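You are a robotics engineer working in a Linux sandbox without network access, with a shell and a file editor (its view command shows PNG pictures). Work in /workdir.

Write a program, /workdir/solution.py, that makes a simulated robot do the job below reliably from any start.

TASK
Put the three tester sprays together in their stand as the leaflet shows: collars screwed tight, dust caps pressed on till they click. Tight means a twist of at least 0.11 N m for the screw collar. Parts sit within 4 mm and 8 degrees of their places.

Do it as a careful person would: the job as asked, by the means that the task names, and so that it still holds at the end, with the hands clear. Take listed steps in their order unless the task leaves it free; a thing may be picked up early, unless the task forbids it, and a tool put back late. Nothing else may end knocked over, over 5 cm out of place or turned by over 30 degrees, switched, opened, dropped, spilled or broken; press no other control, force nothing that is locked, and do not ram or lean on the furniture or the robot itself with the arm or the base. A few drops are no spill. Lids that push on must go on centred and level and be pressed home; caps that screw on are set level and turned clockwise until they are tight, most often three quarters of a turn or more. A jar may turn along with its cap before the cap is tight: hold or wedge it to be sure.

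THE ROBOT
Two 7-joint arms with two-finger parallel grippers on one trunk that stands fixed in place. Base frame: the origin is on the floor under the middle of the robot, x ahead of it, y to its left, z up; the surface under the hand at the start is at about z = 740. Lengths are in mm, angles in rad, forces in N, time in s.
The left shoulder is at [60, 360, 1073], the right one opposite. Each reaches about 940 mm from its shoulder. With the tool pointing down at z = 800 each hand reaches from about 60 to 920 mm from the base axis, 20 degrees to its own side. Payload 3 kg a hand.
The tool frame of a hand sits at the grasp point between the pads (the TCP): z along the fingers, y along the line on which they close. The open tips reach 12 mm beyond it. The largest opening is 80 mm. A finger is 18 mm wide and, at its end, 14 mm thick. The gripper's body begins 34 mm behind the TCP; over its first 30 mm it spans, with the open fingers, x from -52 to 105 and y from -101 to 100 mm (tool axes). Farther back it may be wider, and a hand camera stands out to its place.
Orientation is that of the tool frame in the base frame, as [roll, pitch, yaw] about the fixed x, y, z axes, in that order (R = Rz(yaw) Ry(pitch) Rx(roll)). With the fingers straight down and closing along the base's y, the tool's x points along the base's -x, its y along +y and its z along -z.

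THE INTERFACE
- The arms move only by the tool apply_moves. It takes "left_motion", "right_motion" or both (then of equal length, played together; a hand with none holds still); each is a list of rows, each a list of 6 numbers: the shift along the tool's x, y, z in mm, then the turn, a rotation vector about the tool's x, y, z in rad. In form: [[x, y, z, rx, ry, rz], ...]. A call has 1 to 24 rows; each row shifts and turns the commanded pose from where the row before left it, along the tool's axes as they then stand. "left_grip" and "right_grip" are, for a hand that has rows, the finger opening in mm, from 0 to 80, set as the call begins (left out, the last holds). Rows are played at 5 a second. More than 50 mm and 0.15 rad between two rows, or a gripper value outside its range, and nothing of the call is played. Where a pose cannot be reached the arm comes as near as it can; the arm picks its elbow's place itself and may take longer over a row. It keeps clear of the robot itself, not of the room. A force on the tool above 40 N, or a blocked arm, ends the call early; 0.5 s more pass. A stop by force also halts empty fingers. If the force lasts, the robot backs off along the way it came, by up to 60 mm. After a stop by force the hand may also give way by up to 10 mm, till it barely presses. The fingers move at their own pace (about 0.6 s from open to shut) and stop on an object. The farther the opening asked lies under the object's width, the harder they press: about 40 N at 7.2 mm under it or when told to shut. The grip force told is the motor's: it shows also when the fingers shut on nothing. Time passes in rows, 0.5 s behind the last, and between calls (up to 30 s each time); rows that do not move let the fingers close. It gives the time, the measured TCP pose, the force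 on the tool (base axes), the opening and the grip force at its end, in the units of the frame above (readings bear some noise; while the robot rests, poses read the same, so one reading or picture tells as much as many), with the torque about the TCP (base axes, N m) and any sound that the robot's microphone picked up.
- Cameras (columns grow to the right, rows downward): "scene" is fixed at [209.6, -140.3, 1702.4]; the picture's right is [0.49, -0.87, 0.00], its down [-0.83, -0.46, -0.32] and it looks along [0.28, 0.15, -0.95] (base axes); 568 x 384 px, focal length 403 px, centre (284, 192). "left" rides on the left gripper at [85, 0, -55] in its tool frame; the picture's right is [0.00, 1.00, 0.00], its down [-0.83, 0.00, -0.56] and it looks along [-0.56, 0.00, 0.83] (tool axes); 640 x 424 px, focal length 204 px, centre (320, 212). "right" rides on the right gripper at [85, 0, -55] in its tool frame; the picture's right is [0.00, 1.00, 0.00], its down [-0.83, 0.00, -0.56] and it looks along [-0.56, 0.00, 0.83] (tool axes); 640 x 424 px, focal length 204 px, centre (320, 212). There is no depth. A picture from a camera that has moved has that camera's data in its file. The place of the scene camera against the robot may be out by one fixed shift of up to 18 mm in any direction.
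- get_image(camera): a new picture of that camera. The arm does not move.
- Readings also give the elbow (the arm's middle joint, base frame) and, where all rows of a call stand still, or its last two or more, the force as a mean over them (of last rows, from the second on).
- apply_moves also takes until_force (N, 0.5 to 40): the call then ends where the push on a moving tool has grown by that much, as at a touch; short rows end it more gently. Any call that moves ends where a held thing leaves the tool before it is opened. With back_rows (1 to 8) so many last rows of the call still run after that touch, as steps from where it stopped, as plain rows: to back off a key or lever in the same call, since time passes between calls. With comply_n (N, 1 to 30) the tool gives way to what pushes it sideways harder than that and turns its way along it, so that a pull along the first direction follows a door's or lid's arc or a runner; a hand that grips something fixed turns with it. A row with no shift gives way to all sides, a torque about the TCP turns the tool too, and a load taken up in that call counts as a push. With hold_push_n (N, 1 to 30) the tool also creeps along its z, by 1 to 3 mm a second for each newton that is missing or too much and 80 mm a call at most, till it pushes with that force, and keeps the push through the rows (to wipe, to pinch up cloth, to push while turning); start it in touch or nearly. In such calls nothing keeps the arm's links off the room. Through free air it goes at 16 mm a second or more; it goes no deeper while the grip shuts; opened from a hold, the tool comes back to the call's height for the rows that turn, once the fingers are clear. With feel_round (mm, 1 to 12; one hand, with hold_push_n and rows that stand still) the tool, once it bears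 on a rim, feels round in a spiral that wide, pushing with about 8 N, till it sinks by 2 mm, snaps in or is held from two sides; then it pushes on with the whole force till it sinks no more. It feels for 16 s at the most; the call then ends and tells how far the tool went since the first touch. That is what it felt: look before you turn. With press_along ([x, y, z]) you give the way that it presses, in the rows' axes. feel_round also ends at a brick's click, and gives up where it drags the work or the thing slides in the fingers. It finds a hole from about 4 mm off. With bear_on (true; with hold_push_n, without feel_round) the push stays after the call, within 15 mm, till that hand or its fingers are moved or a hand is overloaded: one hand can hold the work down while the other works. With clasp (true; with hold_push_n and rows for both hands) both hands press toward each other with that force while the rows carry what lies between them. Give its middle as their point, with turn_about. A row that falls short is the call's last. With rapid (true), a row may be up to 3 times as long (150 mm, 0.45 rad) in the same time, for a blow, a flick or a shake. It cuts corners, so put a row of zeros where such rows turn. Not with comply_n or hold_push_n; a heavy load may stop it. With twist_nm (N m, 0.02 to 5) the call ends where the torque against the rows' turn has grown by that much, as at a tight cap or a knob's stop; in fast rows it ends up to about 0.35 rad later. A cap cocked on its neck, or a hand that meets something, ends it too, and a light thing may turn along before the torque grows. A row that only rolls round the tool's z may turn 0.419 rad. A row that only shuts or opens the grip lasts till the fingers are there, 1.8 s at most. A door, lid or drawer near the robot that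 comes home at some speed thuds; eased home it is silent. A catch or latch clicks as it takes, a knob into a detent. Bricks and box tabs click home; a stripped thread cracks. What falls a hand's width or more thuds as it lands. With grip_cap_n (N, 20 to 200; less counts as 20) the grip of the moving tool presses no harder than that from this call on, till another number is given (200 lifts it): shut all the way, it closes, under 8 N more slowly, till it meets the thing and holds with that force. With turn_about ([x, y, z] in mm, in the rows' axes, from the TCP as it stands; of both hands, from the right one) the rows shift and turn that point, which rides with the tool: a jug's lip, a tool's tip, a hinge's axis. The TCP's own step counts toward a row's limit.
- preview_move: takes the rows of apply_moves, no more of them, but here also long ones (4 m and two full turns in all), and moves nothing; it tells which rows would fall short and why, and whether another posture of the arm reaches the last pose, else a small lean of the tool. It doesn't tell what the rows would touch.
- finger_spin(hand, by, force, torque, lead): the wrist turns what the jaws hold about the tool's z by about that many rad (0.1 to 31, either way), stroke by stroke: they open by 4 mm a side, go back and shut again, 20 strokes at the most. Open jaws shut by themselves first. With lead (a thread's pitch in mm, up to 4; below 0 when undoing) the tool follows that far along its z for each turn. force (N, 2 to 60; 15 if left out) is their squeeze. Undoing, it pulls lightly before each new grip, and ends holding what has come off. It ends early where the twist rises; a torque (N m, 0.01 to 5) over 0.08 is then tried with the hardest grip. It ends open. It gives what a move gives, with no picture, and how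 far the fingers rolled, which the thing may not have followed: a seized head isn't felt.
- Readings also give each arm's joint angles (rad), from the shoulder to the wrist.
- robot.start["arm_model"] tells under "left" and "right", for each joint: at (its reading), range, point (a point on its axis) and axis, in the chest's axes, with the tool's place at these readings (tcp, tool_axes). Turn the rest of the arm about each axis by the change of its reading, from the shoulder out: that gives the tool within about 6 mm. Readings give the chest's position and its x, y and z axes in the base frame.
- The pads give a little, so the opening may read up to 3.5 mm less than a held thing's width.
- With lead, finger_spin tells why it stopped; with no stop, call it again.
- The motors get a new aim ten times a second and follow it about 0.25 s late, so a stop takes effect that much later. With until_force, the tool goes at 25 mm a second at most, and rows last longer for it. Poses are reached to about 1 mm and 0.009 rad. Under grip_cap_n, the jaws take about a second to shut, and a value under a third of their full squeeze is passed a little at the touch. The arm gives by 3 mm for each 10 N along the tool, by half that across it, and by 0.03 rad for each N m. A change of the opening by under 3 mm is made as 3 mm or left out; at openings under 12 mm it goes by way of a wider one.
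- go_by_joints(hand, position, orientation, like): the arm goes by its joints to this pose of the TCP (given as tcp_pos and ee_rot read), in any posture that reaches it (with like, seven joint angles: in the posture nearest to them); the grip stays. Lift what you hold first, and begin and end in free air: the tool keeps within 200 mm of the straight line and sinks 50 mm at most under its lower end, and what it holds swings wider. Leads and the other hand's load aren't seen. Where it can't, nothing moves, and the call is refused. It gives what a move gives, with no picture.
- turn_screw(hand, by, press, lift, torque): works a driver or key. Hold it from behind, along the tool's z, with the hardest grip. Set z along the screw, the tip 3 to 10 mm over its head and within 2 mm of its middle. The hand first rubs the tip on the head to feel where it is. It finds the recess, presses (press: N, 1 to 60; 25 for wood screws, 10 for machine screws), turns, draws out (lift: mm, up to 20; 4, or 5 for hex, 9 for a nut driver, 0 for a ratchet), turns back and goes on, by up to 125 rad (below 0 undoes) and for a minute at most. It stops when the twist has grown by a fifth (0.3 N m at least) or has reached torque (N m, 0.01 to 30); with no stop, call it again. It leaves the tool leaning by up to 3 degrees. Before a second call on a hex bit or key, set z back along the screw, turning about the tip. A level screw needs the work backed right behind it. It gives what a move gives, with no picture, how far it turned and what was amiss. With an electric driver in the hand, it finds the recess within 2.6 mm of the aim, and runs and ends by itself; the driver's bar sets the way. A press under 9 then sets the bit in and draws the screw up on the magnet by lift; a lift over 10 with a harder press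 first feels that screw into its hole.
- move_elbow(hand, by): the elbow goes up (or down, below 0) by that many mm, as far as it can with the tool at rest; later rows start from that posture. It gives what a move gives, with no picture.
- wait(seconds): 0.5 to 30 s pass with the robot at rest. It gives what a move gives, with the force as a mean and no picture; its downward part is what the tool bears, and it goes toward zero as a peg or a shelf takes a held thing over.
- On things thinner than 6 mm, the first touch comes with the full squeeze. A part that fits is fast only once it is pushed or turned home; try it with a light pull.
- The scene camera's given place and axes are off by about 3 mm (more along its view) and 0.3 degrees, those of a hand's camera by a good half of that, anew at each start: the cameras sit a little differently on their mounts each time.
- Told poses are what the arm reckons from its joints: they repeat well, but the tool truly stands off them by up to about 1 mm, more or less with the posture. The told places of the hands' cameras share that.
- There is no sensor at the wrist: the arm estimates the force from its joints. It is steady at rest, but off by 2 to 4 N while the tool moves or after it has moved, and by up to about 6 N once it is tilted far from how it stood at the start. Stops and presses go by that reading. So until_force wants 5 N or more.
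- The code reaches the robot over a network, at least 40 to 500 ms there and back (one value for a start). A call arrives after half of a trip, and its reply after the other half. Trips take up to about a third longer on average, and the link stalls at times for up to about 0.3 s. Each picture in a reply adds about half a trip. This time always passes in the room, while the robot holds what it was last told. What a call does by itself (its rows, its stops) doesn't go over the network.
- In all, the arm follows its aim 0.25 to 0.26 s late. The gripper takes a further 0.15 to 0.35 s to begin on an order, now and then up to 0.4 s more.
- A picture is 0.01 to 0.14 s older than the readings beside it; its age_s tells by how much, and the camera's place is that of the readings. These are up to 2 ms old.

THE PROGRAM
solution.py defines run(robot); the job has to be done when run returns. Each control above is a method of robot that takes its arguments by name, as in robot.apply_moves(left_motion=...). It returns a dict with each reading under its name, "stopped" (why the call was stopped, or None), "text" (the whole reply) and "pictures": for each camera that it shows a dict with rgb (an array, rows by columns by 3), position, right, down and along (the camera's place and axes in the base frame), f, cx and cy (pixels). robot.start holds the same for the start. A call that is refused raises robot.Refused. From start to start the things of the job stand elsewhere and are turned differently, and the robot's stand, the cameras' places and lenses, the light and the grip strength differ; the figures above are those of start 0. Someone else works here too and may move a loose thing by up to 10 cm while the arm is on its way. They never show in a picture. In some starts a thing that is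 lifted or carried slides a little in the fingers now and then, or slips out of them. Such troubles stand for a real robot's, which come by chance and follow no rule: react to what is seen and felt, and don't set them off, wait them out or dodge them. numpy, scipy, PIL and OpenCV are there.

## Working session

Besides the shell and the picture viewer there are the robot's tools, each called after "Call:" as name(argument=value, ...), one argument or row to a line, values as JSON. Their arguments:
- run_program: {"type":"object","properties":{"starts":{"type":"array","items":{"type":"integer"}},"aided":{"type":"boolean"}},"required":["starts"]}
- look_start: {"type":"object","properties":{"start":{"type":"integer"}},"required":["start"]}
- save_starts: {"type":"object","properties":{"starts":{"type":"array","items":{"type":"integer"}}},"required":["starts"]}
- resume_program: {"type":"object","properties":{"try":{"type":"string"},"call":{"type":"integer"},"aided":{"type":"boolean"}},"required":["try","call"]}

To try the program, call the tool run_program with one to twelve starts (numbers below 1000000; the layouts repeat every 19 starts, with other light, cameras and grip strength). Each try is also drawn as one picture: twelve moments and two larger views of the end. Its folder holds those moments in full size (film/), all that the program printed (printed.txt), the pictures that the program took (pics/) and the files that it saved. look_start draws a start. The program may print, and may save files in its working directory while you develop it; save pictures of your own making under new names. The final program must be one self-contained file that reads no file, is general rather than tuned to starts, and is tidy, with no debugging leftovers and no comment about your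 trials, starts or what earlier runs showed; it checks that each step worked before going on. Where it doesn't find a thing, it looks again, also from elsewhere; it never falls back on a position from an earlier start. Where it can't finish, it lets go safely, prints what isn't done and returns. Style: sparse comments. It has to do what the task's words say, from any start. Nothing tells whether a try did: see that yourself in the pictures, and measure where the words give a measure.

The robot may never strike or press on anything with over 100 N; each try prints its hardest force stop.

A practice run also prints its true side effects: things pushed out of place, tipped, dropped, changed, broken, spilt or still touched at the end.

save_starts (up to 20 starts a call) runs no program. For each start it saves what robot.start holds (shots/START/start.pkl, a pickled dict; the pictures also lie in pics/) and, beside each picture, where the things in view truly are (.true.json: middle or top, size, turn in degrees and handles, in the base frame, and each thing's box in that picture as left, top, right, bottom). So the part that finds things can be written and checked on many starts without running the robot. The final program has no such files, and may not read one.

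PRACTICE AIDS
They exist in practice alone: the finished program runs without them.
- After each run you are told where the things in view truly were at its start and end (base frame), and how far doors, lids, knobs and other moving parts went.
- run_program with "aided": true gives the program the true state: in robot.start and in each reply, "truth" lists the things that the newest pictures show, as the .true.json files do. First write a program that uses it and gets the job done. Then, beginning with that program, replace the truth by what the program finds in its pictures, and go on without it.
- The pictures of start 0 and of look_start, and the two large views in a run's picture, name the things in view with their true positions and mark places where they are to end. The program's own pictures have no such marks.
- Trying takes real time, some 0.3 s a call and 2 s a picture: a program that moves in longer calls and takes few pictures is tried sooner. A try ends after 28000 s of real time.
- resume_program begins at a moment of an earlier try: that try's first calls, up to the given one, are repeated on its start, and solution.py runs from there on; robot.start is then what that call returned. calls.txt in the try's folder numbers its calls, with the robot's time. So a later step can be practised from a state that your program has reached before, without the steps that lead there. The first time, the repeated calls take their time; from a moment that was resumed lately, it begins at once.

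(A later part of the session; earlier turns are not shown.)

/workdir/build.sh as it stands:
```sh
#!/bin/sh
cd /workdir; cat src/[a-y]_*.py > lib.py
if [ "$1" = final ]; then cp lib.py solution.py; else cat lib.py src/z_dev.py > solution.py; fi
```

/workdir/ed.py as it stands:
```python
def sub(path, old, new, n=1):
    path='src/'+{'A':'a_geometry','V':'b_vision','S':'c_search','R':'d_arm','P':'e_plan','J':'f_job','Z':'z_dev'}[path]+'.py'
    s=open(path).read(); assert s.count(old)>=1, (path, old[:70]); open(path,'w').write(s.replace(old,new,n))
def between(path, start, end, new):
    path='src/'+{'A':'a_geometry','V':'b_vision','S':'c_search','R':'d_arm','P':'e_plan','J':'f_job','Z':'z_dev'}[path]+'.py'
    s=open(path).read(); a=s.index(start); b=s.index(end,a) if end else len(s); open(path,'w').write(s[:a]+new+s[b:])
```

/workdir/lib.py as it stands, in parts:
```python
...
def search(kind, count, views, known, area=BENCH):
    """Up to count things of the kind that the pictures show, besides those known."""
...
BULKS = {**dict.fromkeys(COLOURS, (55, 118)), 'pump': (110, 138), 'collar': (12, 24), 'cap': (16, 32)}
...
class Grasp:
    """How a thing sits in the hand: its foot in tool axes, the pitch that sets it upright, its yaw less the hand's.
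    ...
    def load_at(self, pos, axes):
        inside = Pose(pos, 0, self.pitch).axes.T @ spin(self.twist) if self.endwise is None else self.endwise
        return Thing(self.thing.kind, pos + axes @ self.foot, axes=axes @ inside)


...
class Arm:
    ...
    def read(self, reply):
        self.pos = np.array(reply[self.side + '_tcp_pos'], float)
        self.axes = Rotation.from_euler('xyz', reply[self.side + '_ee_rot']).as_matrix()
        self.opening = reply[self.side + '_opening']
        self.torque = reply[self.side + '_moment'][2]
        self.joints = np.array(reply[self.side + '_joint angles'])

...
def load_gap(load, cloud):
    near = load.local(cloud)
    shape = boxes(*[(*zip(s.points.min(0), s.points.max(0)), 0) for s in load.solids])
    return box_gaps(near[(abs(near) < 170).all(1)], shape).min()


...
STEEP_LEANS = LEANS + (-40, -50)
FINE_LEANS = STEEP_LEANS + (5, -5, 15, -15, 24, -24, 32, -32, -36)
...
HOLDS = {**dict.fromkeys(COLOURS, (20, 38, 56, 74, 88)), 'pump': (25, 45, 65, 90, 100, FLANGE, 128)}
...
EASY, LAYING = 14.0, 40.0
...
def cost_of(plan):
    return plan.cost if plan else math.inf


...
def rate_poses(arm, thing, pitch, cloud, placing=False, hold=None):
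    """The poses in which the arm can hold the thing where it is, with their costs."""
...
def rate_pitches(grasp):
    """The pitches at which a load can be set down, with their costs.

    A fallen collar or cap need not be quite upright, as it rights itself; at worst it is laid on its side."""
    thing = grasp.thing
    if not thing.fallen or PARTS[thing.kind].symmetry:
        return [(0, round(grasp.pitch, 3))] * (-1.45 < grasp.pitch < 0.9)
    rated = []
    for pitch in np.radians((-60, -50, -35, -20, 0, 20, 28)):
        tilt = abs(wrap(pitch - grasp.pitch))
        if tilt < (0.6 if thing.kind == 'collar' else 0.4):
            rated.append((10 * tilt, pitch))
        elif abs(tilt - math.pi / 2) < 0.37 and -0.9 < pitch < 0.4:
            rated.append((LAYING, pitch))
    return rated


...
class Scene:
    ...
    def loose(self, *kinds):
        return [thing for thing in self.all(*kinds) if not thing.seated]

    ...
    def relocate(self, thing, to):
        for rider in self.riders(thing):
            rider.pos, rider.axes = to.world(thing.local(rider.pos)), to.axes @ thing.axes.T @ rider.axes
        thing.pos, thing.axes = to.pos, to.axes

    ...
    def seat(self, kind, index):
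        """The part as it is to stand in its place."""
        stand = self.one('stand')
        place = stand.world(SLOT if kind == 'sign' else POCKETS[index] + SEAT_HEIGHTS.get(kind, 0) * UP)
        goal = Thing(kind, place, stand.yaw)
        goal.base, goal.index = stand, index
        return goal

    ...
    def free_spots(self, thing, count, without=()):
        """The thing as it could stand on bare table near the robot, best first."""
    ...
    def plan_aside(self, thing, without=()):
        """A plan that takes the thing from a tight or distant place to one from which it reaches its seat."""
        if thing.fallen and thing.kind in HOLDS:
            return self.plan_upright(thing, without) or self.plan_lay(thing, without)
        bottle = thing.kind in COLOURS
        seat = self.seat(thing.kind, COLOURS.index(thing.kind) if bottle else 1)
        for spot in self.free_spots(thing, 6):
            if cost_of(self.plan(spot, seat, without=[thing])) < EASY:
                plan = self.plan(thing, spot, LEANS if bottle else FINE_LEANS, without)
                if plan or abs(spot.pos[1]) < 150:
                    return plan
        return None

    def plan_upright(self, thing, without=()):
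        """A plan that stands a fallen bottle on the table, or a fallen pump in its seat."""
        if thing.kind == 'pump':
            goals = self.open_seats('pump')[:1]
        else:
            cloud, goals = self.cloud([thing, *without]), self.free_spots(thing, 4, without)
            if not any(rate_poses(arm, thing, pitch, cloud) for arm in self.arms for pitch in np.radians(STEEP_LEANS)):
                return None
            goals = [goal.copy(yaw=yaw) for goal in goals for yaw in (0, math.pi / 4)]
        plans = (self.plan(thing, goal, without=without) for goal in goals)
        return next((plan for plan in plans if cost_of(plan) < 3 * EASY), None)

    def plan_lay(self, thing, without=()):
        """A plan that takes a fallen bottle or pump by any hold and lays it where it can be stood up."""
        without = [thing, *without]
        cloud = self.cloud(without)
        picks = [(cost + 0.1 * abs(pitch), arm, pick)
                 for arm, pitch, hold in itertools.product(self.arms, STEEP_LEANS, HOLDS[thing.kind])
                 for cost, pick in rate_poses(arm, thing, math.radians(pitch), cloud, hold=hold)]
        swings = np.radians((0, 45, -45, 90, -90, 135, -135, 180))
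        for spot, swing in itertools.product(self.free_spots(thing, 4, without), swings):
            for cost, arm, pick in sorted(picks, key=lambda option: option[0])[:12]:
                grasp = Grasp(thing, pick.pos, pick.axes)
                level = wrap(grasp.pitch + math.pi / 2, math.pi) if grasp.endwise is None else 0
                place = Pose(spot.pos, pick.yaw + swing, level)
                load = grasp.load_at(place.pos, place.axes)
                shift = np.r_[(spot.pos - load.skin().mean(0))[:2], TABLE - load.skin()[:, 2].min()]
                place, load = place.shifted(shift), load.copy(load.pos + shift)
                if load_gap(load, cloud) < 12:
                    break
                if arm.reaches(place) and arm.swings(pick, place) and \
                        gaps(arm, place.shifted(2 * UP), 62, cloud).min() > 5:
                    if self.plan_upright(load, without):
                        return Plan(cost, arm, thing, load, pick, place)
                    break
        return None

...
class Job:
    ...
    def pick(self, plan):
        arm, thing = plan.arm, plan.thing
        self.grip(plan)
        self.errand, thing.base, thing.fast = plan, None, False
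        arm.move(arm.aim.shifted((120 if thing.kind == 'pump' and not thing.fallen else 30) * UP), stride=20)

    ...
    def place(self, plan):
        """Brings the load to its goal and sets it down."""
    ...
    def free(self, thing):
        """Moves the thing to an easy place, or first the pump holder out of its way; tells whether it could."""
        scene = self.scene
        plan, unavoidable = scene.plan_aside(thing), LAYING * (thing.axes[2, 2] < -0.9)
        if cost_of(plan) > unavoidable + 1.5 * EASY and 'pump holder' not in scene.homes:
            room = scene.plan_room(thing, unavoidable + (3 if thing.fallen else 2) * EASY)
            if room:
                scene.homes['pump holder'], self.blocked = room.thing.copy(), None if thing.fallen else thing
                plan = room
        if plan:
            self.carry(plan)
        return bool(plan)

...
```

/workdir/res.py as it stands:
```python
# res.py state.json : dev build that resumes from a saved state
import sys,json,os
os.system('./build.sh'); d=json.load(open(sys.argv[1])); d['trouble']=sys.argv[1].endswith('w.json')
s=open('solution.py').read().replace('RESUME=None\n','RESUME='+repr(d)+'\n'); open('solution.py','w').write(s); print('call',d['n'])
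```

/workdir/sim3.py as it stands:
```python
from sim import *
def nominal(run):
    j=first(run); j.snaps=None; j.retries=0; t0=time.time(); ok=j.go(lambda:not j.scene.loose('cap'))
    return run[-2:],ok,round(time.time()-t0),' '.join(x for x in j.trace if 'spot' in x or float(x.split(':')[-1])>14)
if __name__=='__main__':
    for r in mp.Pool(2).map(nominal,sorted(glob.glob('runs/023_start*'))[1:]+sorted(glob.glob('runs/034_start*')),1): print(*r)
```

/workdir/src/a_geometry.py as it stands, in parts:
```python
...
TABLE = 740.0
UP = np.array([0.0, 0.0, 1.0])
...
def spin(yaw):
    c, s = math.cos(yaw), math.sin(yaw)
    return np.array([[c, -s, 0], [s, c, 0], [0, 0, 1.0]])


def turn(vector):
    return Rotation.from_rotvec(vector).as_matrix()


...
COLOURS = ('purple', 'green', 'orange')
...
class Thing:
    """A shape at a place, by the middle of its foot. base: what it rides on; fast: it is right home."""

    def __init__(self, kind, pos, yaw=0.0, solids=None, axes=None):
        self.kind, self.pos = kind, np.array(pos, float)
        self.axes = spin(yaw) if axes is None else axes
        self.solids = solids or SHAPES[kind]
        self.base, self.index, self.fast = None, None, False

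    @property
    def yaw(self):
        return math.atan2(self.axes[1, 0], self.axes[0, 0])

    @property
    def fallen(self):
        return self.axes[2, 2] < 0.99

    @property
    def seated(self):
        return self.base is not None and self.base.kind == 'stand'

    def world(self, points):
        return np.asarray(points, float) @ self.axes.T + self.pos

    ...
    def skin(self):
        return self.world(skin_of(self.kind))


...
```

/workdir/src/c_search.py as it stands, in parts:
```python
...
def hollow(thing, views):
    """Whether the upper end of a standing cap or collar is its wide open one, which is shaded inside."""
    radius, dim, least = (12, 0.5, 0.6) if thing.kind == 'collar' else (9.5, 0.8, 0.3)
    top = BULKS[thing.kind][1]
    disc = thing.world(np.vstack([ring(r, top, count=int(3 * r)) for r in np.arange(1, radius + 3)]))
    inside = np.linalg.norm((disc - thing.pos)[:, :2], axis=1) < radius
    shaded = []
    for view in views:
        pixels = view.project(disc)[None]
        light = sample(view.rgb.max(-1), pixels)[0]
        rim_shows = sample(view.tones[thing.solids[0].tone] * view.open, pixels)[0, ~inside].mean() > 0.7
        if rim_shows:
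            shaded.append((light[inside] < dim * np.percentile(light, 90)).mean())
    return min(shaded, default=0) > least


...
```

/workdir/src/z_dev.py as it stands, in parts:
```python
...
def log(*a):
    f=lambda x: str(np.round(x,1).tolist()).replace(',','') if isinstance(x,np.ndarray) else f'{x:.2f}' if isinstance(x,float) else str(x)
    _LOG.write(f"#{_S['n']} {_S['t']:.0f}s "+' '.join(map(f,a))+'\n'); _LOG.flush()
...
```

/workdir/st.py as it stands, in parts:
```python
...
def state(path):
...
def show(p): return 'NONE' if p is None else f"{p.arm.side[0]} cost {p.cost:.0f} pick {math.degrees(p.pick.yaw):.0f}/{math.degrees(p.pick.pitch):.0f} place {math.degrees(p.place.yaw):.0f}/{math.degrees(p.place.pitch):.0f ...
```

```bash
cd /workdir; cat t41.out | cut -c1-330; grep -E "PICK|PLACE|FALLEN|TROUBLE|SET_DOWN|EXAMINE|PRESS|PUSH|END|SURVEY" runs/056_start113/log.txt | cut -c1-150 | head -90
```

```text
cap 333 false 0 [0.     0.     0.0436 0.13  ] [13 47 99 86 61  8 19]
collar 333 false 10 [0.     0.5    0.6536 0.71  ] [203  87  35   6   2]
    ('survey', 'collar', np.True_, [(0.72, 0.35), (0.38, 0.58), (0.0, 0.0), (0.55, 0.34), (0.68, 0.7), (0.55, 0.52)], '020_start8')
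    ('survey', 'collar', np.True_, [(0.72, 0.36), (0.39, 0.56), (0.0, 0.0), (0.51, 0.33), (0.66, 0.71), (0.6, 0.43)], '022_start8')
    ('survey', 'collar', np.True_, [(0.62, 0.42), (0.0, 0.0), (0.72, 0.47), (0.64, 0.77), (0.0, 0.0), (0.0, 0.0)], '023_start37')
    ('survey', 'collar', np.True_, [(0.68, 0.42), (0.0, 0.0), (0.65, 0.46), (0.64, 0.8), (0.0, 0.0), (0.0, 0.0)], '024_start37')
    ('survey', 'collar', np.True_, [(0.67, 0.48), (0.63, 0.72), (0.5, 0.65), (0.75, 0.38), (0.35, 0.55), (0.4, 0.48)], '025_start2')
    ('survey', 'collar', np.True_, [(0.71, 0.35), (0.38, 0.57), (0.0, 0.0), (0.52, 0.36), (0.67, 0.72), (0.56, 0.45)], '025_start8')
('exam0', 'collar', False, [(0.65, 0.38), (0.43, 0.65), (0.53, 0.57), (0.49, 0.38), (0.39, 0.34), (0.37, 0.32), (0.47, 0.53), (0.88, 0.52)], '028_start1')
('exam0', 'collar', np.False_, [(0.8, 0.44), (0.39, 0.82), (0.49, 0.6), (0.66, 0.36), (0.52, 0.46), (0.53, 0.43), (0.54, 0.53), (0.87, 0.48)], '028_start11')
('exam0', 'collar', False, [(0.74, 0.5), (0.0, 0.0), (0.0, 0.0), (0.54, 0.47), (0.0, 0.0), (0.37, 0.53), (0.42, 0.48), (0.87, 0.49)], '028_start15')
('exam0', 'collar', False, [(0.56, 0.5), (0.93, 0.51)], '028_start3')
('exam0', 'cap', np.False_, [(0.03, 0.6), (0.0, 0.92), (0.0, 0.98), (0.0, 0.68), (0.0, 0.04), (0.0, 0.3), (0.0, 0.97), (0.1, 0.89)], '028_start3')
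('exam0', 'collar', False, [(0.87, 0.54), (0.0, 0.0), (0.0, 0.0), (0.53, 0.43), (0.0, 0.0), (0.5, 0.55), (0.5, 0.43), (0.88, 0.5)], '028_start7')
('exam0', 'cap', np.False_, [(0.0, 0.99), (0.0, 1.0), (0.0, 0.0), (0.0, 0.83), (0.0, 0.83), (0.0, 0.97), (0.0, 0.95), (0.0, 0.99)], '028_start7')
('exam0', 'cap', np.False_, [(0.0, 0.55), (0.0, 0.85), (0.0, 0.37), (0.0, 0.8), (0.0, 1.0), (0.36, 0.55), (0.0, 0.79), (0.0, 0.93)], '039_start71')
('exam180', 'cap', np.True_, [(1.0, 0.95), (1.0, 0.98)], '050_start82')
('exam0', 'cap', np.False_, [(0.0, 0.94), (0.0, 1.0)], '050_start82')
#264 560s SURVEY  real 983
#277 579s   FALLEN cap 6 [512.6 173.4 772.0] tilt 180 TRUE[-0.6 1.6 0.0] dyaw -83.0 tilt 180
#277 579s EXAMINE cap real 1019
#282 602s   FALLEN cap 8 [511.9 173.9 772.0] tilt 180 TRUE[0.1 1.1 0.0] dyaw -83.0 tilt 180
#282 602s PICK pump holder left cost 3 at [613. 179. 740.] yaw -3 pitch 0 to [693. 239. 740.] spot real 1066
#289 642s PLACE pump holder real 1101
#297 652s PICK cap left cost 50 at [512. 174. 772.] yaw -40 pitch 20 to [420.   0. 740.] spot real 1129
#304 677s PLACE cap real 1154
#304 677s SET_DOWN  real 1154
#308 688s EXAMINE cap real 1171
#313 698s   FALLEN cap 2 [412.2 -25.7 752.8] tilt 93 TRUE[1.1 0.8 1.0] dyaw 14.4 tilt 90
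#313 698s PICK cap left cost 43 at [412. -26. 753.] yaw -111 pitch 0 to [420.   0. 740.] spot real 1186
#321 714s PLACE cap real 1205
#321 714s SET_DOWN  real 1205
#325 724s EXAMINE cap real 1222
#330 737s   FALLEN cap 2 [411.7 6.1 752.5] tilt 90 TRUE[-0.7 0.4 0.6] dyaw -2.6 tilt 90
#330 737s PICK cap right cost 43 at [412.   6. 752.] yaw 129 pitch 0 to [420.   0. 740.] spot real 1238
#337 752s PLACE cap real 1257
#337 752s SET_DOWN  real 1257
#341 763s EXAMINE cap real 1273
#346 774s   FALLEN cap 2 [415.5 -8.7 752.9] tilt 90 TRUE[0.1 1.5 0.1] dyaw -2.2 tilt 90
#346 774s PICK cap right cost 43 at [416.  -9. 753.] yaw 49 pitch 0 to [420.   0. 740.] spot real 1290
#354 798s PLACE cap real 1315
#354 798s SET_DOWN  real 1315
#358 807s EXAMINE cap real 1326
#362 813s   FALLEN cap 2 [405.2 -16.6 753.0] tilt 90 TRUE[0.5 0.3 0.0] dyaw 4.4 tilt 90
#362 813s PICK cap right cost 40 at [405. -17. 753.] yaw 50 pitch 0 to [420.   0. 740.] spot real 1336
#369 830s PLACE cap real 1354
#369 830s SET_DOWN  real 1354
#372 836s EXAMINE cap real 1364
#376 842s   FALLEN cap 2 [404.5 -15.3 753.2] tilt 90 TRUE[0.2 0.1 -0.1] dyaw -27.6 tilt 90
#376 842s PICK cap right cost 40 at [404. -15. 753.] yaw 50 pitch 0 to [420.   0. 740.] spot real 1375
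#383 860s PLACE cap real 1395
#383 860s SET_DOWN  real 1395
#386 866s EXAMINE cap real 1403
#390 872s   FALLEN cap 2 [403.8 -15.2 752.6] tilt 90 TRUE[-0.1 -0.0 0.5] dyaw 4.7 tilt 90
#390 872s PICK cap right cost 40 at [404. -15. 753.] yaw 50 pitch 0 to [420.   0. 740.] spot real 1415
#397 889s PLACE cap real 1434
#397 889s SET_DOWN  real 1434
#401 896s EXAMINE cap real 1446
#405 902s   FALLEN cap 2 [406.1 -17.6 752.6] tilt 90 TRUE[-0.4 -0.6 0.4] dyaw -0.7 tilt 90
#405 902s PICK cap right cost 40 at [406. -18. 753.] yaw 50 pitch 0 to [420.   0. 740.] spot real 1457
#412 920s PLACE cap real 1477
#412 920s SET_DOWN  real 1477
#415 926s EXAMINE cap real 1486
#419 932s   FALLEN cap 2 [403.9 -16.4 752.9] tilt 90 TRUE[-0.1 0.0 0.1] dyaw -2.0 tilt 89
#419 932s PICK cap right cost 40 at [404. -16. 753.] yaw 51 pitch 0 to [420.   0. 740.] spot real 1497
#426 949s PLACE cap real 1517
#426 949s SET_DOWN  real 1517
#429 956s EXAMINE cap real 1525
#433 962s   FALLEN cap 2 [405.4 -17.6 752.8] tilt 89 TRUE[0.4 0.3 -0.0] dyaw -35.0 tilt 90
#433 962s PICK cap right cost 40 at [405. -18. 753.] yaw 50 pitch 0 to [420.   0. 740.] spot real 1536
#441 980s PLACE cap real 1556
#441 980s SET_DOWN  real 1556
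#444 986s EXAMINE cap real 1566
#448 992s   FALLEN cap 2 [406.1 -17.6 752.6] tilt 90 TRUE[-0.1 -0.9 0.5] dyaw 0.2 tilt 90
#448 992s PICK cap right cost 40 at [406. -18. 753.] yaw 51 pitch 0 to [420.   0. 740.] spot real 1577
#455 1009s PLACE cap real 1596
#455 1009s SET_DOWN  real 1596
#458 1015s EXAMINE cap real 1603
#462 1021s   FALLEN cap 2 [405.8 -17.9 753.1] tilt 90 TRUE[0.3 0.3 -0.0] dyaw -22.5 tilt 90
#462 1021s PICK cap right cost 40 at [406. -18. 753.] yaw 52 pitch 0 to [420.   0. 740.] spot real 1613
#470 1039s PLACE cap real 1633
#470 1039s SET_DOWN  real 1633
#473 1045s EXAMINE cap real 1641
#477 1052s   FALLEN cap 2 [403.5 -16.0 753.1] tilt 90 TRUE[-0.5 0.5 -0.1] dyaw 4.7 tilt 90
#477 1052s PICK cap right cost 40 at [403. -16. 753.] yaw 51 pitch 0 to [420.   0. 740.] spot real 1651
#484 1068s PLACE cap real 1670
#484 1068s SET_DOWN  real 1670
#488 1076s EXAMINE cap real 1681
#492 1082s   FALLEN cap 2 [405.9 -17.6 752.7] tilt 90 TRUE[-0.1 0.3 0.3] dyaw -2.5 tilt 90
#492 1082s PICK cap right cost 40 at [406. -18. 753.] yaw 50 pitch 0 to [420.   0. 740.] spot real 1691
#500 1101s PLACE cap real 1709
#500 1101s SET_DOWN  real 1709
#503 1107s EXAMINE cap real 1717
#507 1113s   FALLEN cap 2 [403.7 -16.6 753.1] tilt 91 TRUE[0.2 0.2 0.0] dyaw 9.9 tilt 90
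#507 1113s PICK cap right cost 40 at [404. -17. 753.] yaw 51 pitch 0 to [420.   0. 740.] spot real 1726
#514 1130s PLACE cap real 1745
#514 1130s SET_DOWN  real 1745
#517 1136s EXAMINE cap real 1754
#521 1142s   FALLEN cap 2 [403.7 -16.1 752.9] tilt 90 TRUE[0.2 -0.2 0.1] dyaw 1.9 tilt 90
#521 1142s PICK cap right cost 40 at [404. -16. 753.] yaw 51 pitch 0 to [420.   0. 740.] spot real 1764
#528 1158s PLACE cap real 1780
#528 1158s SET_DOWN  real 1780
#531 1165s EXAMINE cap real 1789
#535 1171s   FALLEN cap 2 [403.0 -15.8 752.8] tilt 91 TRUE[-0.0 0.3 0.4] dyaw -58.0 tilt 90
#535 1171s PICK cap right cost 40 at [403. -16. 753.] yaw 51 pitch 0 to [420.   0. 740.] spot real 1799
#542 1188s PLACE cap real 1817
#542 1188s SET_DOWN  real 1817
#546 1195s EXAMINE cap real 1829
```

```bash
cd /workdir && export OMP_NUM_THREADS=1 && sed -i 's/\[0, ~inside\].mean() > 0.7/[0, ~inside].mean() > 0.3/' src/c_search.py && ./build.sh; grep -c "PICK cap" runs/056_start113/log.txt; grep -E "PICK|FALLEN|TROUBLE|PRESS|PUSH|END|SURVEY" runs/056_start113/log.txt | cut -c1-130 | tail -22; cat st.py; cat > t42.py <<'E'
from st import *
import sys
for n in (313,330,346,362):
    j=state(f'runs/056_start113/state{n}s.json'); sc=j.scene
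    cap=[c for c in sc.loose('cap') if c.fallen][0]
    print(n,cap.pos.round(),'axis heading',round(math.degrees(math.atan2(cap.axes[1,2],cap.axes[0,2]))),[s.pos[:2] for s in sc.free_spots(cap,6)])
    cloud=sc.cloud([cap])
    for arm in sc.arms:
        for p in (28,20,-40,-50):
            print('  ',arm.side,p,[(round(c),round(math.degrees(q.yaw)),round(math.degrees(Grasp(cap,q.pos,q.axes).pitch))) for c,q in rate_poses(arm,cap,math.radians(p),cloud)][::3])
    if n==313:
        for s in sc.free_spots(cap,6):
            print('  spot',s.pos[:2],[(arm.side[0],p,round(min([c for c,_ in rate_poses(arm,s,math.radians(p),cloud,placing=True)],default=-1))) for arm in sc.arms for p in (-60,-50,20,28)])
E
python3 t42.py
```

```text
43
#816 1746s   FALLEN cap 2 [403.3 -14.9 752.5] tilt 90 TRUE[-0.7 -0.3 0.5] dyaw 0.3 tilt 90
#816 1746s PICK cap right cost 40 at [403. -15. 753.] yaw 45 pitch 0 to [420.   0. 740.] spot real 2546
#830 1775s   FALLEN cap 2 [402.2 -13.6 753.1] tilt 90 TRUE[0.5 0.3 -0.2] dyaw 1.4 tilt 90
#830 1775s PICK cap right cost 40 at [402. -14. 753.] yaw 45 pitch 0 to [420.   0. 740.] spot real 2587
#845 1806s   FALLEN cap 2 [403.3 -15.3 752.8] tilt 90 TRUE[-0.5 -0.1 0.3] dyaw 13.6 tilt 90
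#845 1806s PICK cap right cost 40 at [403. -15. 753.] yaw 46 pitch 0 to [420.   0. 740.] spot real 2630
#859 1835s   FALLEN cap 2 [401.5 -14.5 752.9] tilt 90 TRUE[0.4 -0.0 0.2] dyaw 17.4 tilt 90
#859 1835s PICK cap left cost 21 at [402. -14. 753.] yaw -134 pitch 20 to [420.   0. 740.] spot real 2667
#876 1875s   FALLEN cap 2 [416.2 -9.4 740.0] tilt 0 TRUE[0.8 1.4 0.0] dyaw -66.7 tilt 0
#876 1875s PICK pump holder left cost 3 at [693. 240. 740.] yaw -3 pitch 0 to [613. 179. 740.] spot real 2720
#891 1898s PICK cap left cost 0 at [396.  85. 740.] yaw -40 pitch 0 to [637.  65. 874.] seat real 2755
#908 1929s PRESS  real 2810
#912 1935s PICK cap left cost 0 at [416.  -9. 740.] yaw -46 pitch 0 to [640. -13. 874.] seat real 2822
#916 1945s TROUBLE in pick the cap is not where it was
#919 1950s SURVEY  real 2839
#932 1970s PICK cap right cost 8 at [461.  98. 740.] yaw 105 pitch 0 to [640. -13. 874.] seat real 2868
#952 2010s PRESS  real 2944
#956 2016s PICK cap right cost 1 at [466.  59. 740.] yaw 10 pitch 0 to [643. -90. 874.] seat real 2953
#973 2047s PRESS  real 3006
#977 2053s PUSH_SIGN  real 3017
#984 2065s PICK sign right cost 14 at [511.  32. 750.] yaw -89 pitch -72 to [601. -13. 750.] seat real 3033
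#1009 2104s END real 3102
# load a saved state offline
from lib import *
import lib,json,time,sys
def state(path):
    d=json.load(open(path)); j=Job.__new__(Job); arms=[]
    for side,e in zip(('right','left'),d['arms']):
        a=Arm.__new__(Arm); a.side,a.sign=side,1 if side=='left' else -1
        a.shoulder,a.roll_range,a.mount,a.parked,a.clicks,a.grasp=np.array(e['shoulder']),e['rr'],np.array(e['mount']),e['parked'],0,None
        a.misses=[]; a.aim=Pose(*e['aim']); a.pos,a.axes,a.opening=a.aim.pos,a.aim.axes,40; arms.append(a)
    j.arms=arms; j.scene=Scene(arms); T=j.scene.things
    def mk(e):
        t=Thing(e[0],e[1],axes=np.array(e[2])); t.index,t.fast=e[4],e[5]; t.solids=t.solids[:e[6]]; return t
    T+=[mk(e) for e in d['things']]
    for t,e in zip(T,d['things']): t.base=None if e[3] is None else T[e[3]]
    j.scene.clutter=np.array(d['clutter'],float).reshape(-1,3); j.scene.homes={k:mk(e) for k,e in d['homes'].items()}
    return j
def show(p): return 'NONE' if p is None else f"{p.arm.side[0]} cost {p.cost:.0f} pick {math.degrees(p.pick.yaw):.0f}/{math.degrees(p.pick.pitch):.0f} place {math.degrees(p.place.yaw):.0f}/{math.degrees(p.place.pitch):.0f} to {p.goal.pos.round()}"
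313 [412. -26. 753.] axis heading 69 [array([420.,   0.]), array([ 465., -105.]), array([ 525., -195.]), array([420., 180.]), array([ 420., -195.]), array([ 630., -225.])]
   right 28 [(3, 69, 121)]
   right 20 [(1, 69, 113)]
   right -40 [(2, -111, -133)]
   right -50 [(6, -111, -143)]
   left 28 []
   left 20 []
   left -40 [(1, -111, -133)]
   left -50 [(5, -111, -143)]
  spot [420.   0.] [('r', -60, -1), ('r', -50, 3), ('r', 20, 0), ('r', 28, 1), ('l', -60, -1), ('l', -50, 2), ('l', 20, 0), ('l', 28, 2)]
  spot [ 465. -105.] [('r', -60, -1), ('r', -50, 2), ('r', 20, 0), ('r', 28, 1), ('l', -60, -1), ('l', -50, 2), ('l', 20, 0), ('l', 28, 1)]
  spot [ 525. -195.] [('r', -60, -1), ('r', -50, 2), ('r', 20, 0), ('r', 28, 1), ('l', -60, -1), ('l', -50, 3), ('l', 20, 0), ('l', 28, 1)]
  spot [420. 180.] [('r', -60, -1), ('r', -50, 2), ('r', 20, 0), ('r', 28, 1), ('l', -60, -1), ('l', -50, 2), ('l', 20, 0), ('l', 28, 1)]
  spot [ 420. -195.] [('r', -60, -1), ('r', -50, 1), ('r', 20, 0), ('r', 28, 1), ('l', -60, -1), ('l', -50, 2), ('l', 20, 0), ('l', 28, 1)]
  spot [ 630. -225.] [('r', -60, -1), ('r', -50, 3), ('r', 20, 0), ('r', 28, 1), ('l', -60, -1), ('l', -50, 3), ('l', 20, 1), ('l', 28, 3)]
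330 [412.   6. 752.] axis heading -51 [array([420.,   0.]), array([ 465., -105.]), array([ 525., -195.]), array([420., 180.]), array([ 420., -195.]), array([ 630., -225.])]
   right 28 []
   right 20 []
   right -40 [(4, 129, -130)]
   right -50 []
   left 28 [(3, -51, 118)]
   left 20 [(2, -51, 110)]
   left -40 [(6, 129, -130)]
   left -50 []
346 [416.  -9. 753.] axis heading 49 [array([420.,   0.]), array([ 465., -105.]), array([ 525., -195.]), array([420., 180.]), array([ 420., -195.]), array([ 630., -225.])]
   right 28 [(3, 49, 118)]
   right 20 [(0, 49, 110)]
   right -40 [(2, -131, -130)]
   right -50 [(7, -131, -140)]
   left 28 []
   left 20 []
   left -40 [(1, -131, -130)]
   left -50 [(5, -131, -140)]
362 [405. -17. 753.] axis heading 50 [array([420.,   0.]), array([ 465., -105.]), array([ 525., -195.]), array([420., 180.]), array([ 420., -195.]), array([ 630., -225.])]
   right 28 [(3, 50, 118)]
   right 20 [(0, 50, 110)]
   right -40 [(2, -130, -130)]
   right -50 [(7, -130, -140)]
   left 28 []
   left 20 []
   left -40 [(1, -130, -130)]
   left -50 [(5, -130, -140)]
```

```bash
cd /workdir && export OMP_NUM_THREADS=1 && grep -n "def fallen" -B2 -A6 src/a_geometry.py && PYTHONPATH=. python3 - <<'E'
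from ed import *
sub('P','''    A fallen collar or cap need not be quite upright, as it rights itself; at worst it is laid on its side."""''',
'''    A fallen collar or cap need not be quite upright, as it rights itself; an inverted one is laid on its side."""''')
sub('P','''        elif abs(tilt - math.pi / 2) < 0.37 and -0.9 < pitch < 0.4:''','''        elif thing.inverted and abs(tilt - math.pi / 2) < 0.37 and -0.9 < pitch < 0.4:''')
sub('P','''        """A plan that takes the thing from a tight or distant place to one from which it reaches its seat."""
        if thing.fallen and thing.kind in HOLDS:
            return self.plan_upright(thing, without) or self.plan_lay(thing, without)
        bottle = thing.kind in COLOURS
''','''        """A plan that takes the thing out of a tight or distant place, or a step toward standing again."""
        return self.plan_upright(thing, without) or (self.plan_lay(thing, without) if thing.fallen else None)

    def plan_near(self, thing, without=()):
        """A plan that stands the thing on a spot from which it reaches its seat."""
        bottle = thing.kind in COLOURS
''')
sub('P','''        """A plan that stands a fallen bottle on the table, or a fallen pump in its seat."""
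''','''        """A plan that stands the thing on the table, or a fallen pump in its seat."""
        if not thing.fallen or thing.kind not in HOLDS:
            return self.plan_near(thing, without)
''')
sub('P','''        """A plan that takes a fallen bottle or pump by any hold and lays it where it can be stood up."""''','''        """A plan that takes a fallen thing by any hold and lays it where it can be stood up."""''')
sub('P','''itertools.product(self.arms, STEEP_LEANS, HOLDS[thing.kind])''','''itertools.product(self.arms, STEEP_LEANS, HOLDS.get(thing.kind, [None]))''')
sub('P','''                    if self.plan_upright(load, without):''','''                    if cost_of(self.plan_upright(load, without)) < (3 if thing.kind in HOLDS else 1.5) * EASY:''')
sub('J','''LAYING * (thing.axes[2, 2] < -0.9)''','''LAYING * thing.inverted''')
s=open('src/a_geometry.py').read()
import re
m=re.search(r"    @property\n    def fallen\(self\):\n.*\n",s)
s=s[:m.end()]+"\n    @property\n    def inverted(self):\n        return self.axes[2, 2] < -0.7\n"+s[m.end():]
open('src/a_geometry.py','w').write(s)
E
./build.sh; cat > t43.py <<'E'
from st import *
import re,glob,multiprocessing as mp
def states():
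    out={}
    for r in sorted(glob.glob('runs/03[4-9]_start*')):
        try: L=open(r+'/log.txt').read()
        except OSError: continue
        for kind in ('cap','collar'):
            m=re.search(r'#(\d+) \S+ PICK %s.* seat'%kind,L); f=m and f'{r}/state{int(m[1]):03d}s.json'
            if m and glob.glob(f): out[int(r.split('start')[1])%19,kind]=f
    return out
def lying(kind,xy,head):
    ax=spin(head)@turn([0,math.pi/2,0]); t=Thing(kind,[*xy,0],axes=ax); t.pos=t.pos-ax@(BULKS[kind][0]*UP); t.pos[2]+=TABLE-t.skin()[:,2].min(); return t
def one(job):
    (lay,kind),f,seed=job; rng=np.random.default_rng(seed); j=state(f); sc=j.scene; t=sc.loose(kind)[0]; t0=time.process_time()
    cloud=sc.cloud([t])
    while True:
        xy=rng.uniform([380,-200],[570,220]); new=lying(kind,xy,rng.uniform(-3.14,3.14)) if seed%4 else Thing(kind,[*xy,TABLE+BULKS[kind][1]],axes=turn([math.pi,0,0]))
        if load_gap(new,cloud)>4: break
    sc.relocate(t,new); seq=[]; without=[]
    for _ in range(5):
        p=sc.plan_aside(t,without)
        if not p and not without: without=[sc.one('pump holder')]; p=sc.plan_aside(t,without); seq.append('H')
        if not p: seq.append('NONE'); break
        load=Grasp(t,p.pick.pos,p.pick.axes).load_at(p.place.pos,p.place.axes)
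        if load.axes[2,2]>0.8: seq.append(f'up{p.cost:.0f}'); break
        seq.append(f'lay{p.cost:.0f}')
        sc.relocate(t,lying(kind,load.world(BULKS[kind][0]*UP)[:2]+rng.normal(0,6,2),math.atan2(load.axes[1,2],load.axes[0,2])+rng.normal(0,0.08)))
    return f"{lay} {kind} {'inv' if seed%4==0 else ''} {xy.round().astype(int)} {' '.join(seq)} {time.process_time()-t0:.0f}s"
if __name__=='__main__':
    for n in (313,362):
        j=state(f'runs/056_start113/state{n}s.json'); sc=j.scene; cap=[c for c in sc.loose('cap') if c.fallen][0]; t0=time.time(); print(show(sc.plan_aside(cap)),round(time.time()-t0))
    S=states(); jobs=[(k,f,i*3+r) for i,(k,f) in enumerate(S.items()) for r in range(1)]
    for l in mp.Pool(2).imap_unordered(one,jobs): print(l,flush=True)
E
timeout 330 python3 t43.py
```

```text
130-
131-    @property
132:    def fallen(self):
133-        return self.axes[2, 2] < 0.99
134-
135-    @property
136-    def seated(self):
137-        return self.base is not None and self.base.kind == 'stand'
138-
r cost 2 pick 69/0 place 159/3 to [434.  -6. 753.] 6
r cost 0 pick 50/0 place 185/-0 to [435.   1. 753.] 7
3 collar  [ 471 -133] up25 1s
4 collar  [482 -56] H NONE 3s
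5 cap  [381 149] up16 2s
5 collar inv [428 198] lay54 up18 10s
6 cap  [389  40] up18 2s
3 cap inv [501 -87] lay51 lay3 lay3 up13 18s
6 collar  [403 -68] up19 1s
7 cap  [ 508 -117] up14 1s
8 cap  [441 191] H NONE 1s
8 collar  [425 -20] up22 2s
9 collar  [464  39] up20 2s
7 collar inv [487  39] lay60 up17 9s
10 collar  [438  43] up22 1s
11 cap  [527 -16] up17 1s
11 collar  [534  14] up20 1s
10 cap inv [482 168] lay50 lay2 up18 14s
12 collar  [422 130] H NONE 8s
12 cap inv [454  50] lay61 lay0 up17 17s
4 cap  [422  18] up17 1s
9 cap  [510  -3] up15 1s
13 collar  [450 -79] up25 1s
14 cap  [556  91] H lay3 up15 6s
14 collar  [483 -16] up21 2s
13 cap inv [ 442 -189] lay50 lay0 up19 15s
15 collar  [ 421 -136] lay0 up15 6s
16 cap  [539 -44] up15 1s
16 collar  [496 -13] up17 1s
15 cap inv [ 539 -197] lay52 lay2 up20 18s
17 collar  [488 129] up16 1s
18 cap  [ 380 -145] up17 1s
17 cap inv [519 178] lay52 up15 8s
18 collar  [386 211] up17 2s
0 collar  [565  58] H NONE 5s
1 cap  [549  37] up14 1s
1 collar  [476 -33] up21 2s
2 cap inv [ 426 -168] lay51 up15 7s
0 cap inv [484   6] lay55 lay1 up14 17s
2 collar  [532 207] up25 2s
```

```bash
cd /workdir && export OMP_NUM_THREADS=1 && cat > t44.py <<'E'
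from t43 import *
S=states(); jobs=[(k,f,i*3) for i,(k,f) in enumerate(S.items()) if k in ((4,'collar'),(8,'cap'),(12,'collar'),(0,'collar'))]
for (lay,kind),f,seed in jobs:
    rng=np.random.default_rng(seed); j=state(f); sc=j.scene; t=sc.loose(kind)[0]; cloud=sc.cloud([t])
    while True:
        xy=rng.uniform([380,-200],[570,220]); new=lying(kind,xy,rng.uniform(-3.14,3.14))
        if load_gap(new,cloud)>4: break
    sc.relocate(t,new)
    picks=[(arm.side[0],p,round(c)) for arm in sc.arms for p in FINE_LEANS for c,_ in rate_poses(arm,t,math.radians(p),cloud)[:1]]
    print(lay,kind,xy.round(),'gap',round(load_gap(new,cloud)),picks)
    up=sc.plan_upright; seen=[]
    def spy(a,w=()):
        r=up(a,w); seen.append(round(min(cost_of(r),99))); return r
    sc.plan_upright=spy; print('   ',show(sc.plan_aside(t)),seen)
E
python3 t44.py
```

```text
4 collar [482. -56.] gap 5 []
    NONE [99]
8 cap [441. 191.] gap 23 []
    NONE [99]
12 collar [422. 130.] gap 20 []
    NONE [99]
0 collar [565.  58.] gap 5 []
    NONE [99]
```

```bash
cd /workdir && export OMP_NUM_THREADS=1 && python3 res.py state113w.json && (python3 sim3.py > sim3_057.txt 2>&1 &); awk 'length>120' src/[a-y]_*.py; diff -r bak/src054 src -x z_dev.py
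```

```text
call 261
diff -r -x z_dev.py bak/src054/a_geometry.py src/a_geometry.py
135a136,139
>     def inverted(self):
>         return self.axes[2, 2] < -0.7
> 
>     @property
diff -r -x z_dev.py bak/src054/c_search.py src/c_search.py
162,163c162,169
<     lights = [sample(view.rgb.max(-1), view.project(disc)[None])[0] for view in views]
<     return min((light[inside] < dim * np.percentile(light, 90)).mean() for light in lights) > least
---
>     shaded = []
>     for view in views:
>         pixels = view.project(disc)[None]
>         light = sample(view.rgb.max(-1), pixels)[0]
>         rim_shows = sample(view.tones[thing.solids[0].tone] * view.open, pixels)[0, ~inside].mean() > 0.3
>         if rim_shows:
>             shaded.append((light[inside] < dim * np.percentile(light, 90)).mean())
>     return min(shaded, default=0) > least
diff -r -x z_dev.py bak/src054/e_plan.py src/e_plan.py
85c85,86
< EASY = 14.0
---
> # Costs of plans: an easy one, and what it adds to lay a cap or collar on its side.
> EASY, LAYING = 14.0, 40.0
162c163
<     A fallen collar or cap need not be quite upright, as it rights itself; at worst it is laid on its side."""
---
>     A fallen collar or cap need not be quite upright, as it rights itself; an inverted one is laid on its side."""
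171,172c172,173
<         elif abs(tilt - math.pi / 2) < 0.37 and -0.9 < pitch < 0.4:
<             rated.append((40, pitch))
---
>         elif thing.inverted and abs(tilt - math.pi / 2) < 0.37 and -0.9 < pitch < 0.4:
>             rated.append((LAYING, pitch))
337,339c338,342
<         """A plan that takes the thing from a tight or distant place to one from which it reaches its seat."""
<         if thing.fallen and thing.kind in HOLDS:
<             return self.plan_upright(thing, without) or self.plan_lay(thing, without)
---
>         """A plan that takes the thing out of a tight or distant place, or a step toward standing again."""
>         return self.plan_upright(thing, without) or (self.plan_lay(thing, without) if thing.fallen else None)
> 
>     def plan_near(self, thing, without=()):
>         """A plan that stands the thing on a spot from which it reaches its seat."""
350c353,355
<         """A plan that stands a fallen bottle on the table, or a fallen pump in its seat."""
---
>         """A plan that stands the thing on the table, or a fallen pump in its seat."""
>         if not thing.fallen or thing.kind not in HOLDS:
>             return self.plan_near(thing, without)
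362c367
<         """A plan that takes a fallen bottle or pump by any hold and lays it where it can be stood up."""
---
>         """A plan that takes a fallen thing by any hold and lays it where it can be stood up."""
366c371
<                  for arm, pitch, hold in itertools.product(self.arms, STEEP_LEANS, HOLDS[thing.kind])
---
>                  for arm, pitch, hold in itertools.product(self.arms, STEEP_LEANS, HOLDS.get(thing.kind, [None]))
381c386
<                     if self.plan_upright(load, without):
---
>                     if cost_of(self.plan_upright(load, without)) < (3 if thing.kind in HOLDS else 1.5) * EASY:
386c391
<     def plan_room(self, thing):
---
>     def plan_room(self, thing, limit):
391c396
<         if cost_of(freed) > (3 if thing.fallen else 2) * EASY:
---
>         if cost_of(freed) > limit:
diff -r -x z_dev.py bak/src054/f_job.py src/f_job.py
403,404c403,404
<         if kind in COLOURS:
<             # The rim has swung it in the fingers by now.
---
>         if kind in COLOURS or kind in ('cap', 'collar') and self.retries:
>             # It may have swung in the fingers by now, or be the wrong way up.
548,550c548,550
<         plan = scene.plan_aside(thing)
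<         if cost_of(plan) > 1.5 * EASY and 'pump holder' not in scene.homes:
<             room = scene.plan_room(thing)
---
>         plan, unavoidable = scene.plan_aside(thing), LAYING * thing.inverted
>         if cost_of(plan) > unavoidable + 1.5 * EASY and 'pump holder' not in scene.homes:
>             room = scene.plan_room(thing, unavoidable + (3 if thing.fallen else 2) * EASY)
```

Call:
resume_program(
  try="054_start113",
  call=261,
  aided=true,
)

```text
start 113: the program ran to its end; ended at 845 s after 131 calls; force stops 0; side effects: none; picture: runs/057_start113/film.png
truly, at the start (base frame, mm): tester stand middle [628.0, -12.0, 758.0], turned -88.0 degrees; purple spray bottle middle [496.0, -229.0, 799.0], turned -103.0 degrees; mist pump middle [564.0, 183.0, 823.0], turned -92.0 degrees; green spray bottle middle [681.0, -198.0, 799.0], turned -93.0 degrees; mist pump middle [612.0, 181.0, 823.0], turned -92.0 degrees; orange spray bottle middle [429.0, -160.0, 799.0], turned -81.0 degrees; mist pump middle [660.0, 179.0, 823.0], turned -92.0 degrees; tester sign middle [520.0, 32.0, 767.0], turned -89.0 degrees; screw collar middle [475.0, 224.0, 752.0], turned -106.0 degrees; dust cap middle [421.0, 204.0, 756.0], turned -123.0 degrees; screw collar middle [459.0, -77.0, 752.0], turned -154.0 degrees; dust cap middle [461.0, 100.0, 756.0], turned -113.0 degrees; screw collar middle [419.0, 5.0, 752.0], turned -66.0 degrees; dust cap middle [396.0, 86.0, 756.0], turned 117.0 degrees; pump holder middle [612.0, 181.0, 801.0], turned -92.0 degrees; laundry bar carton middle [459.0, 315.0, 749.0], turned -90.0 degrees
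truly, at the end (base frame, mm): tester stand middle [628.0, -12.0, 758.0], turned -88.0 degrees; purple spray bottle middle [636.0, 66.0, 809.0], turned -89.0 degrees; green spray bottle middle [640.0, -12.0, 809.0], turned -87.0 degrees; mist pump middle [640.0, -12.0, 829.0], turned -87.0 degrees; orange spray bottle middle [643.0, -90.0, 809.0], turned -88.0 degrees; mist pump middle [644.0, -89.0, 829.0], turned -91.0 degrees; tester sign middle [520.0, 32.0, 767.0], turned -89.0 degrees; screw collar middle [643.0, -90.0, 869.0], turned -142.0 degrees; dust cap middle [451.0, 47.0, 753.0], turned 166.0 degrees; screw collar middle [640.0, -12.0, 869.0], turned 170.0 degrees; dust cap middle [461.0, 100.0, 756.0], turned -113.0 degrees; screw collar middle [636.0, 66.0, 869.0], turned -69.0 degrees; dust cap middle [636.0, 66.0, 889.0], turned 129.0 degrees; green mailer front wall middle [425.0, 595.0, 741.0], turned to 0.0 degrees (shut 90.0, open 0.0); green mailer right front ear middle [426.0, 492.0, 741.0], turned to -0.0 degrees (shut 90.0, open 0.0); green mailer left front ear middle [426.0, 698.0, 741.0], turned to -0.0 degrees (shut 90.0, open 0.0)
truly, parts that move: green mailer front wall turns from 90 (shut) to 0 (open) degrees: 0 at the start, 0 to 0 on the way, 0 at the end; green mailer right front ear turns from 90 (shut) to 0 (open) degrees: -0 at the start, -0 to -0 on the way, -0 at the end; green mailer left front ear turns from 90 (shut) to 0 (open) degrees: -0 at the start, -0 to -0 on the way, -0 at the end
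Trouble: resumed.
Trouble: the cap is not where it was.
Trouble: the cap is not where it was.
Trouble: the cap is not where it was.
Not done: 1 x sign, 2 x cap
```

```bash
cd /workdir; grep -E "PICK|FALLEN|TROUBLE|PRESS|PUSH|END|SURVEY|locate cap|EXAMINE" runs/057_start113/log.txt | cut -c1-175 | tail -64
```

```text
#264 560s SURVEY  real 4
#277 579s   locate cap 6 False n 0 sh 0.00 0.07 d [0.0 0.0] 0.0 at [419.9 203.7 740.0] TRUE[92.1 -28.7 0.0] dyaw -83.0 tilt 180
#277 579s   locate cap 6 False n 0 sh 0.00 0.06 d [0.0 0.0] 0.0 at [419.9 203.7 740.0] TRUE[92.1 -28.7 0.0] dyaw -83.0 tilt 180
#277 579s   locate cap 6 False n 3 sh 0.01 0.06 d [0.0 0.0] 0.0 at [419.9 203.7 740.0] TRUE[92.1 -28.7 0.0] dyaw -83.0 tilt 180
#277 579s   locate cap 6 True n 167 sh 0.87 0.92 d [0.0 -1.0] 0.0 at [460.8 98.3 740.0] TRUE[0.2 1.7 0.0] dyaw 67.0 tilt 0
#277 579s   locate cap 6 True n 165 sh 0.90 0.87 d [0.5 -1.1] 0.0 at [396.3 85.1 740.0] TRUE[-0.3 0.9 0.0] dyaw -63.0 tilt 0
#277 579s   FALLEN cap 6 [512.6 173.2 772.0] tilt 180 TRUE[-0.6 1.8 0.0] dyaw -83.0 tilt 180
#277 579s EXAMINE cap real 37
#282 600s   FALLEN cap 8 [512.1 173.9 772.0] tilt 180 TRUE[-0.1 1.1 0.0] dyaw -83.0 tilt 180
#282 600s PICK pump holder left cost 2 at [612. 179. 740.] yaw -3 pitch 0 to [692. 239. 740.] spot real 94
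#297 652s PICK cap left cost 50 at [512. 174. 772.] yaw -40 pitch 20 to [420.   0. 740.] spot real 150
#299 666s   locate cap 1 True n 98 sh 0.97 0.97 d [-1.5 -1.3] 0.0 at [510.6 172.6 772.4] TRUE[1.4 2.4 -0.4] dyaw -83.0 tilt 180
#301 671s   locate cap 2 True n 210 sh 0.95 1.00 d [1.1 1.0] 0.0 at [511.7 173.7 771.2] TRUE[0.3 1.3 0.8] dyaw -83.0 tilt 180
#308 686s EXAMINE cap real 179
#313 695s   FALLEN cap 2 [397.3 -38.6 753.5] tilt 93 TRUE[0.4 1.5 0.2] dyaw 29.9 tilt 90
#313 695s PICK cap right cost 0 at [397. -39. 754.] yaw 70 pitch 0 to [434.  -5. 753.] spot real 195
#316 712s   locate cap 1 False n 0 sh 0.00 0.04 d [0.0 0.0] 0.0 at [397.3 -38.6 753.5] TRUE[48.4 70.5 0.2] dyaw 34.9 tilt 90
#316 712s TROUBLE in pick the cap is not where it was
#319 717s SURVEY  real 207
#332 737s   locate cap 6 False n 0 sh 0.00 0.06 d [0.0 0.0] 0.0 at [397.3 -38.6 753.5] TRUE[48.4 70.5 0.2] dyaw 34.9 tilt 90
#332 737s   locate cap 6 False n 0 sh 0.00 0.05 d [0.0 0.0] 0.0 at [397.3 -38.6 753.5] TRUE[48.4 70.5 0.2] dyaw 34.9 tilt 90
#332 737s   locate cap 6 False n 0 sh 0.00 0.06 d [0.0 0.0] 0.0 at [397.3 -38.6 753.5] TRUE[48.4 70.5 0.2] dyaw 34.9 tilt 90
#332 737s   locate cap 6 False n 2 sh 0.01 0.09 d [0.0 0.0] 0.0 at [397.3 -38.6 753.5] TRUE[48.4 70.5 0.2] dyaw 34.9 tilt 90
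#332 737s   locate cap 6 True n 170 sh 0.89 0.73 d [-0.0 -0.1] 0.0 at [460.8 98.2 740.0] TRUE[0.2 1.8 0.0] dyaw 67.0 tilt 0
#332 737s   locate cap 6 True n 170 sh 0.93 1.00 d [0.1 0.0] 0.0 at [396.4 85.1 740.0] TRUE[-0.4 0.9 0.0] dyaw -63.0 tilt 0
#332 737s PICK pump holder left cost 2 at [694. 240. 740.] yaw -3 pitch 0 to [612. 179. 740.] spot real 226
#347 761s PICK cap left cost 0 at [396.  85. 740.] yaw -40 pitch 0 to [637.  65. 874.] seat real 250
#349 766s   locate cap 1 True n 109 sh 0.97 0.97 d [-1.2 -0.2] 0.0 at [395.2 84.9 740.0] TRUE[0.8 1.1 0.0] dyaw -63.0 tilt 0
#351 770s   locate cap 2 True n 212 sh 0.91 0.88 d [0.6 0.5] 0.0 at [395.8 85.4 740.0] TRUE[0.2 0.6 0.0] dyaw -63.0 tilt 0
#364 793s   locate cap 1 True n 97 sh 0.86 0.86 d [0.0 0.0] 1.4 at [635.9 65.0 874.0] TRUE[0.1 1.0 0.0] dyaw -64.7 tilt 0
#364 793s PRESS  real 283
#368 799s PICK cap left cost 2 at [449.  45. 740.] yaw -60 pitch 0 to [640. -13. 874.] seat real 290
#370 804s   locate cap 1 False n 26 sh 0.23 0.26 d [0.0 0.0] 0.0 at [449.4 44.9 740.0] TRUE[1.6 2.1 -3.0] dyaw -14.0 tilt 90
#370 804s TROUBLE in pick the cap is not where it was
#373 809s SURVEY  real 296
#386 829s   locate cap 6 True n 84 sh 0.45 0.50 d [-0.6 0.1] 0.0 at [448.8 45.0 740.0] TRUE[2.2 2.0 -3.0] dyaw -14.0 tilt 90
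#386 829s   locate cap 6 True n 172 sh 0.90 0.98 d [-0.1 0.0] 0.0 at [460.7 98.2 740.0] TRUE[0.3 1.8 0.0] dyaw 67.0 tilt 0
#386 829s PICK cap right cost 0 at [449.  45. 740.] yaw 45 pitch 0 to [640. -13. 874.] seat real 321
#388 836s   locate cap 1 False n 15 sh 0.14 0.17 d [0.0 0.0] 0.0 at [448.8 45.0 740.0] TRUE[2.2 2.0 -3.0] dyaw -14.0 tilt 90
#388 836s TROUBLE in pick the cap is not where it was
#392 845s END real 336
```

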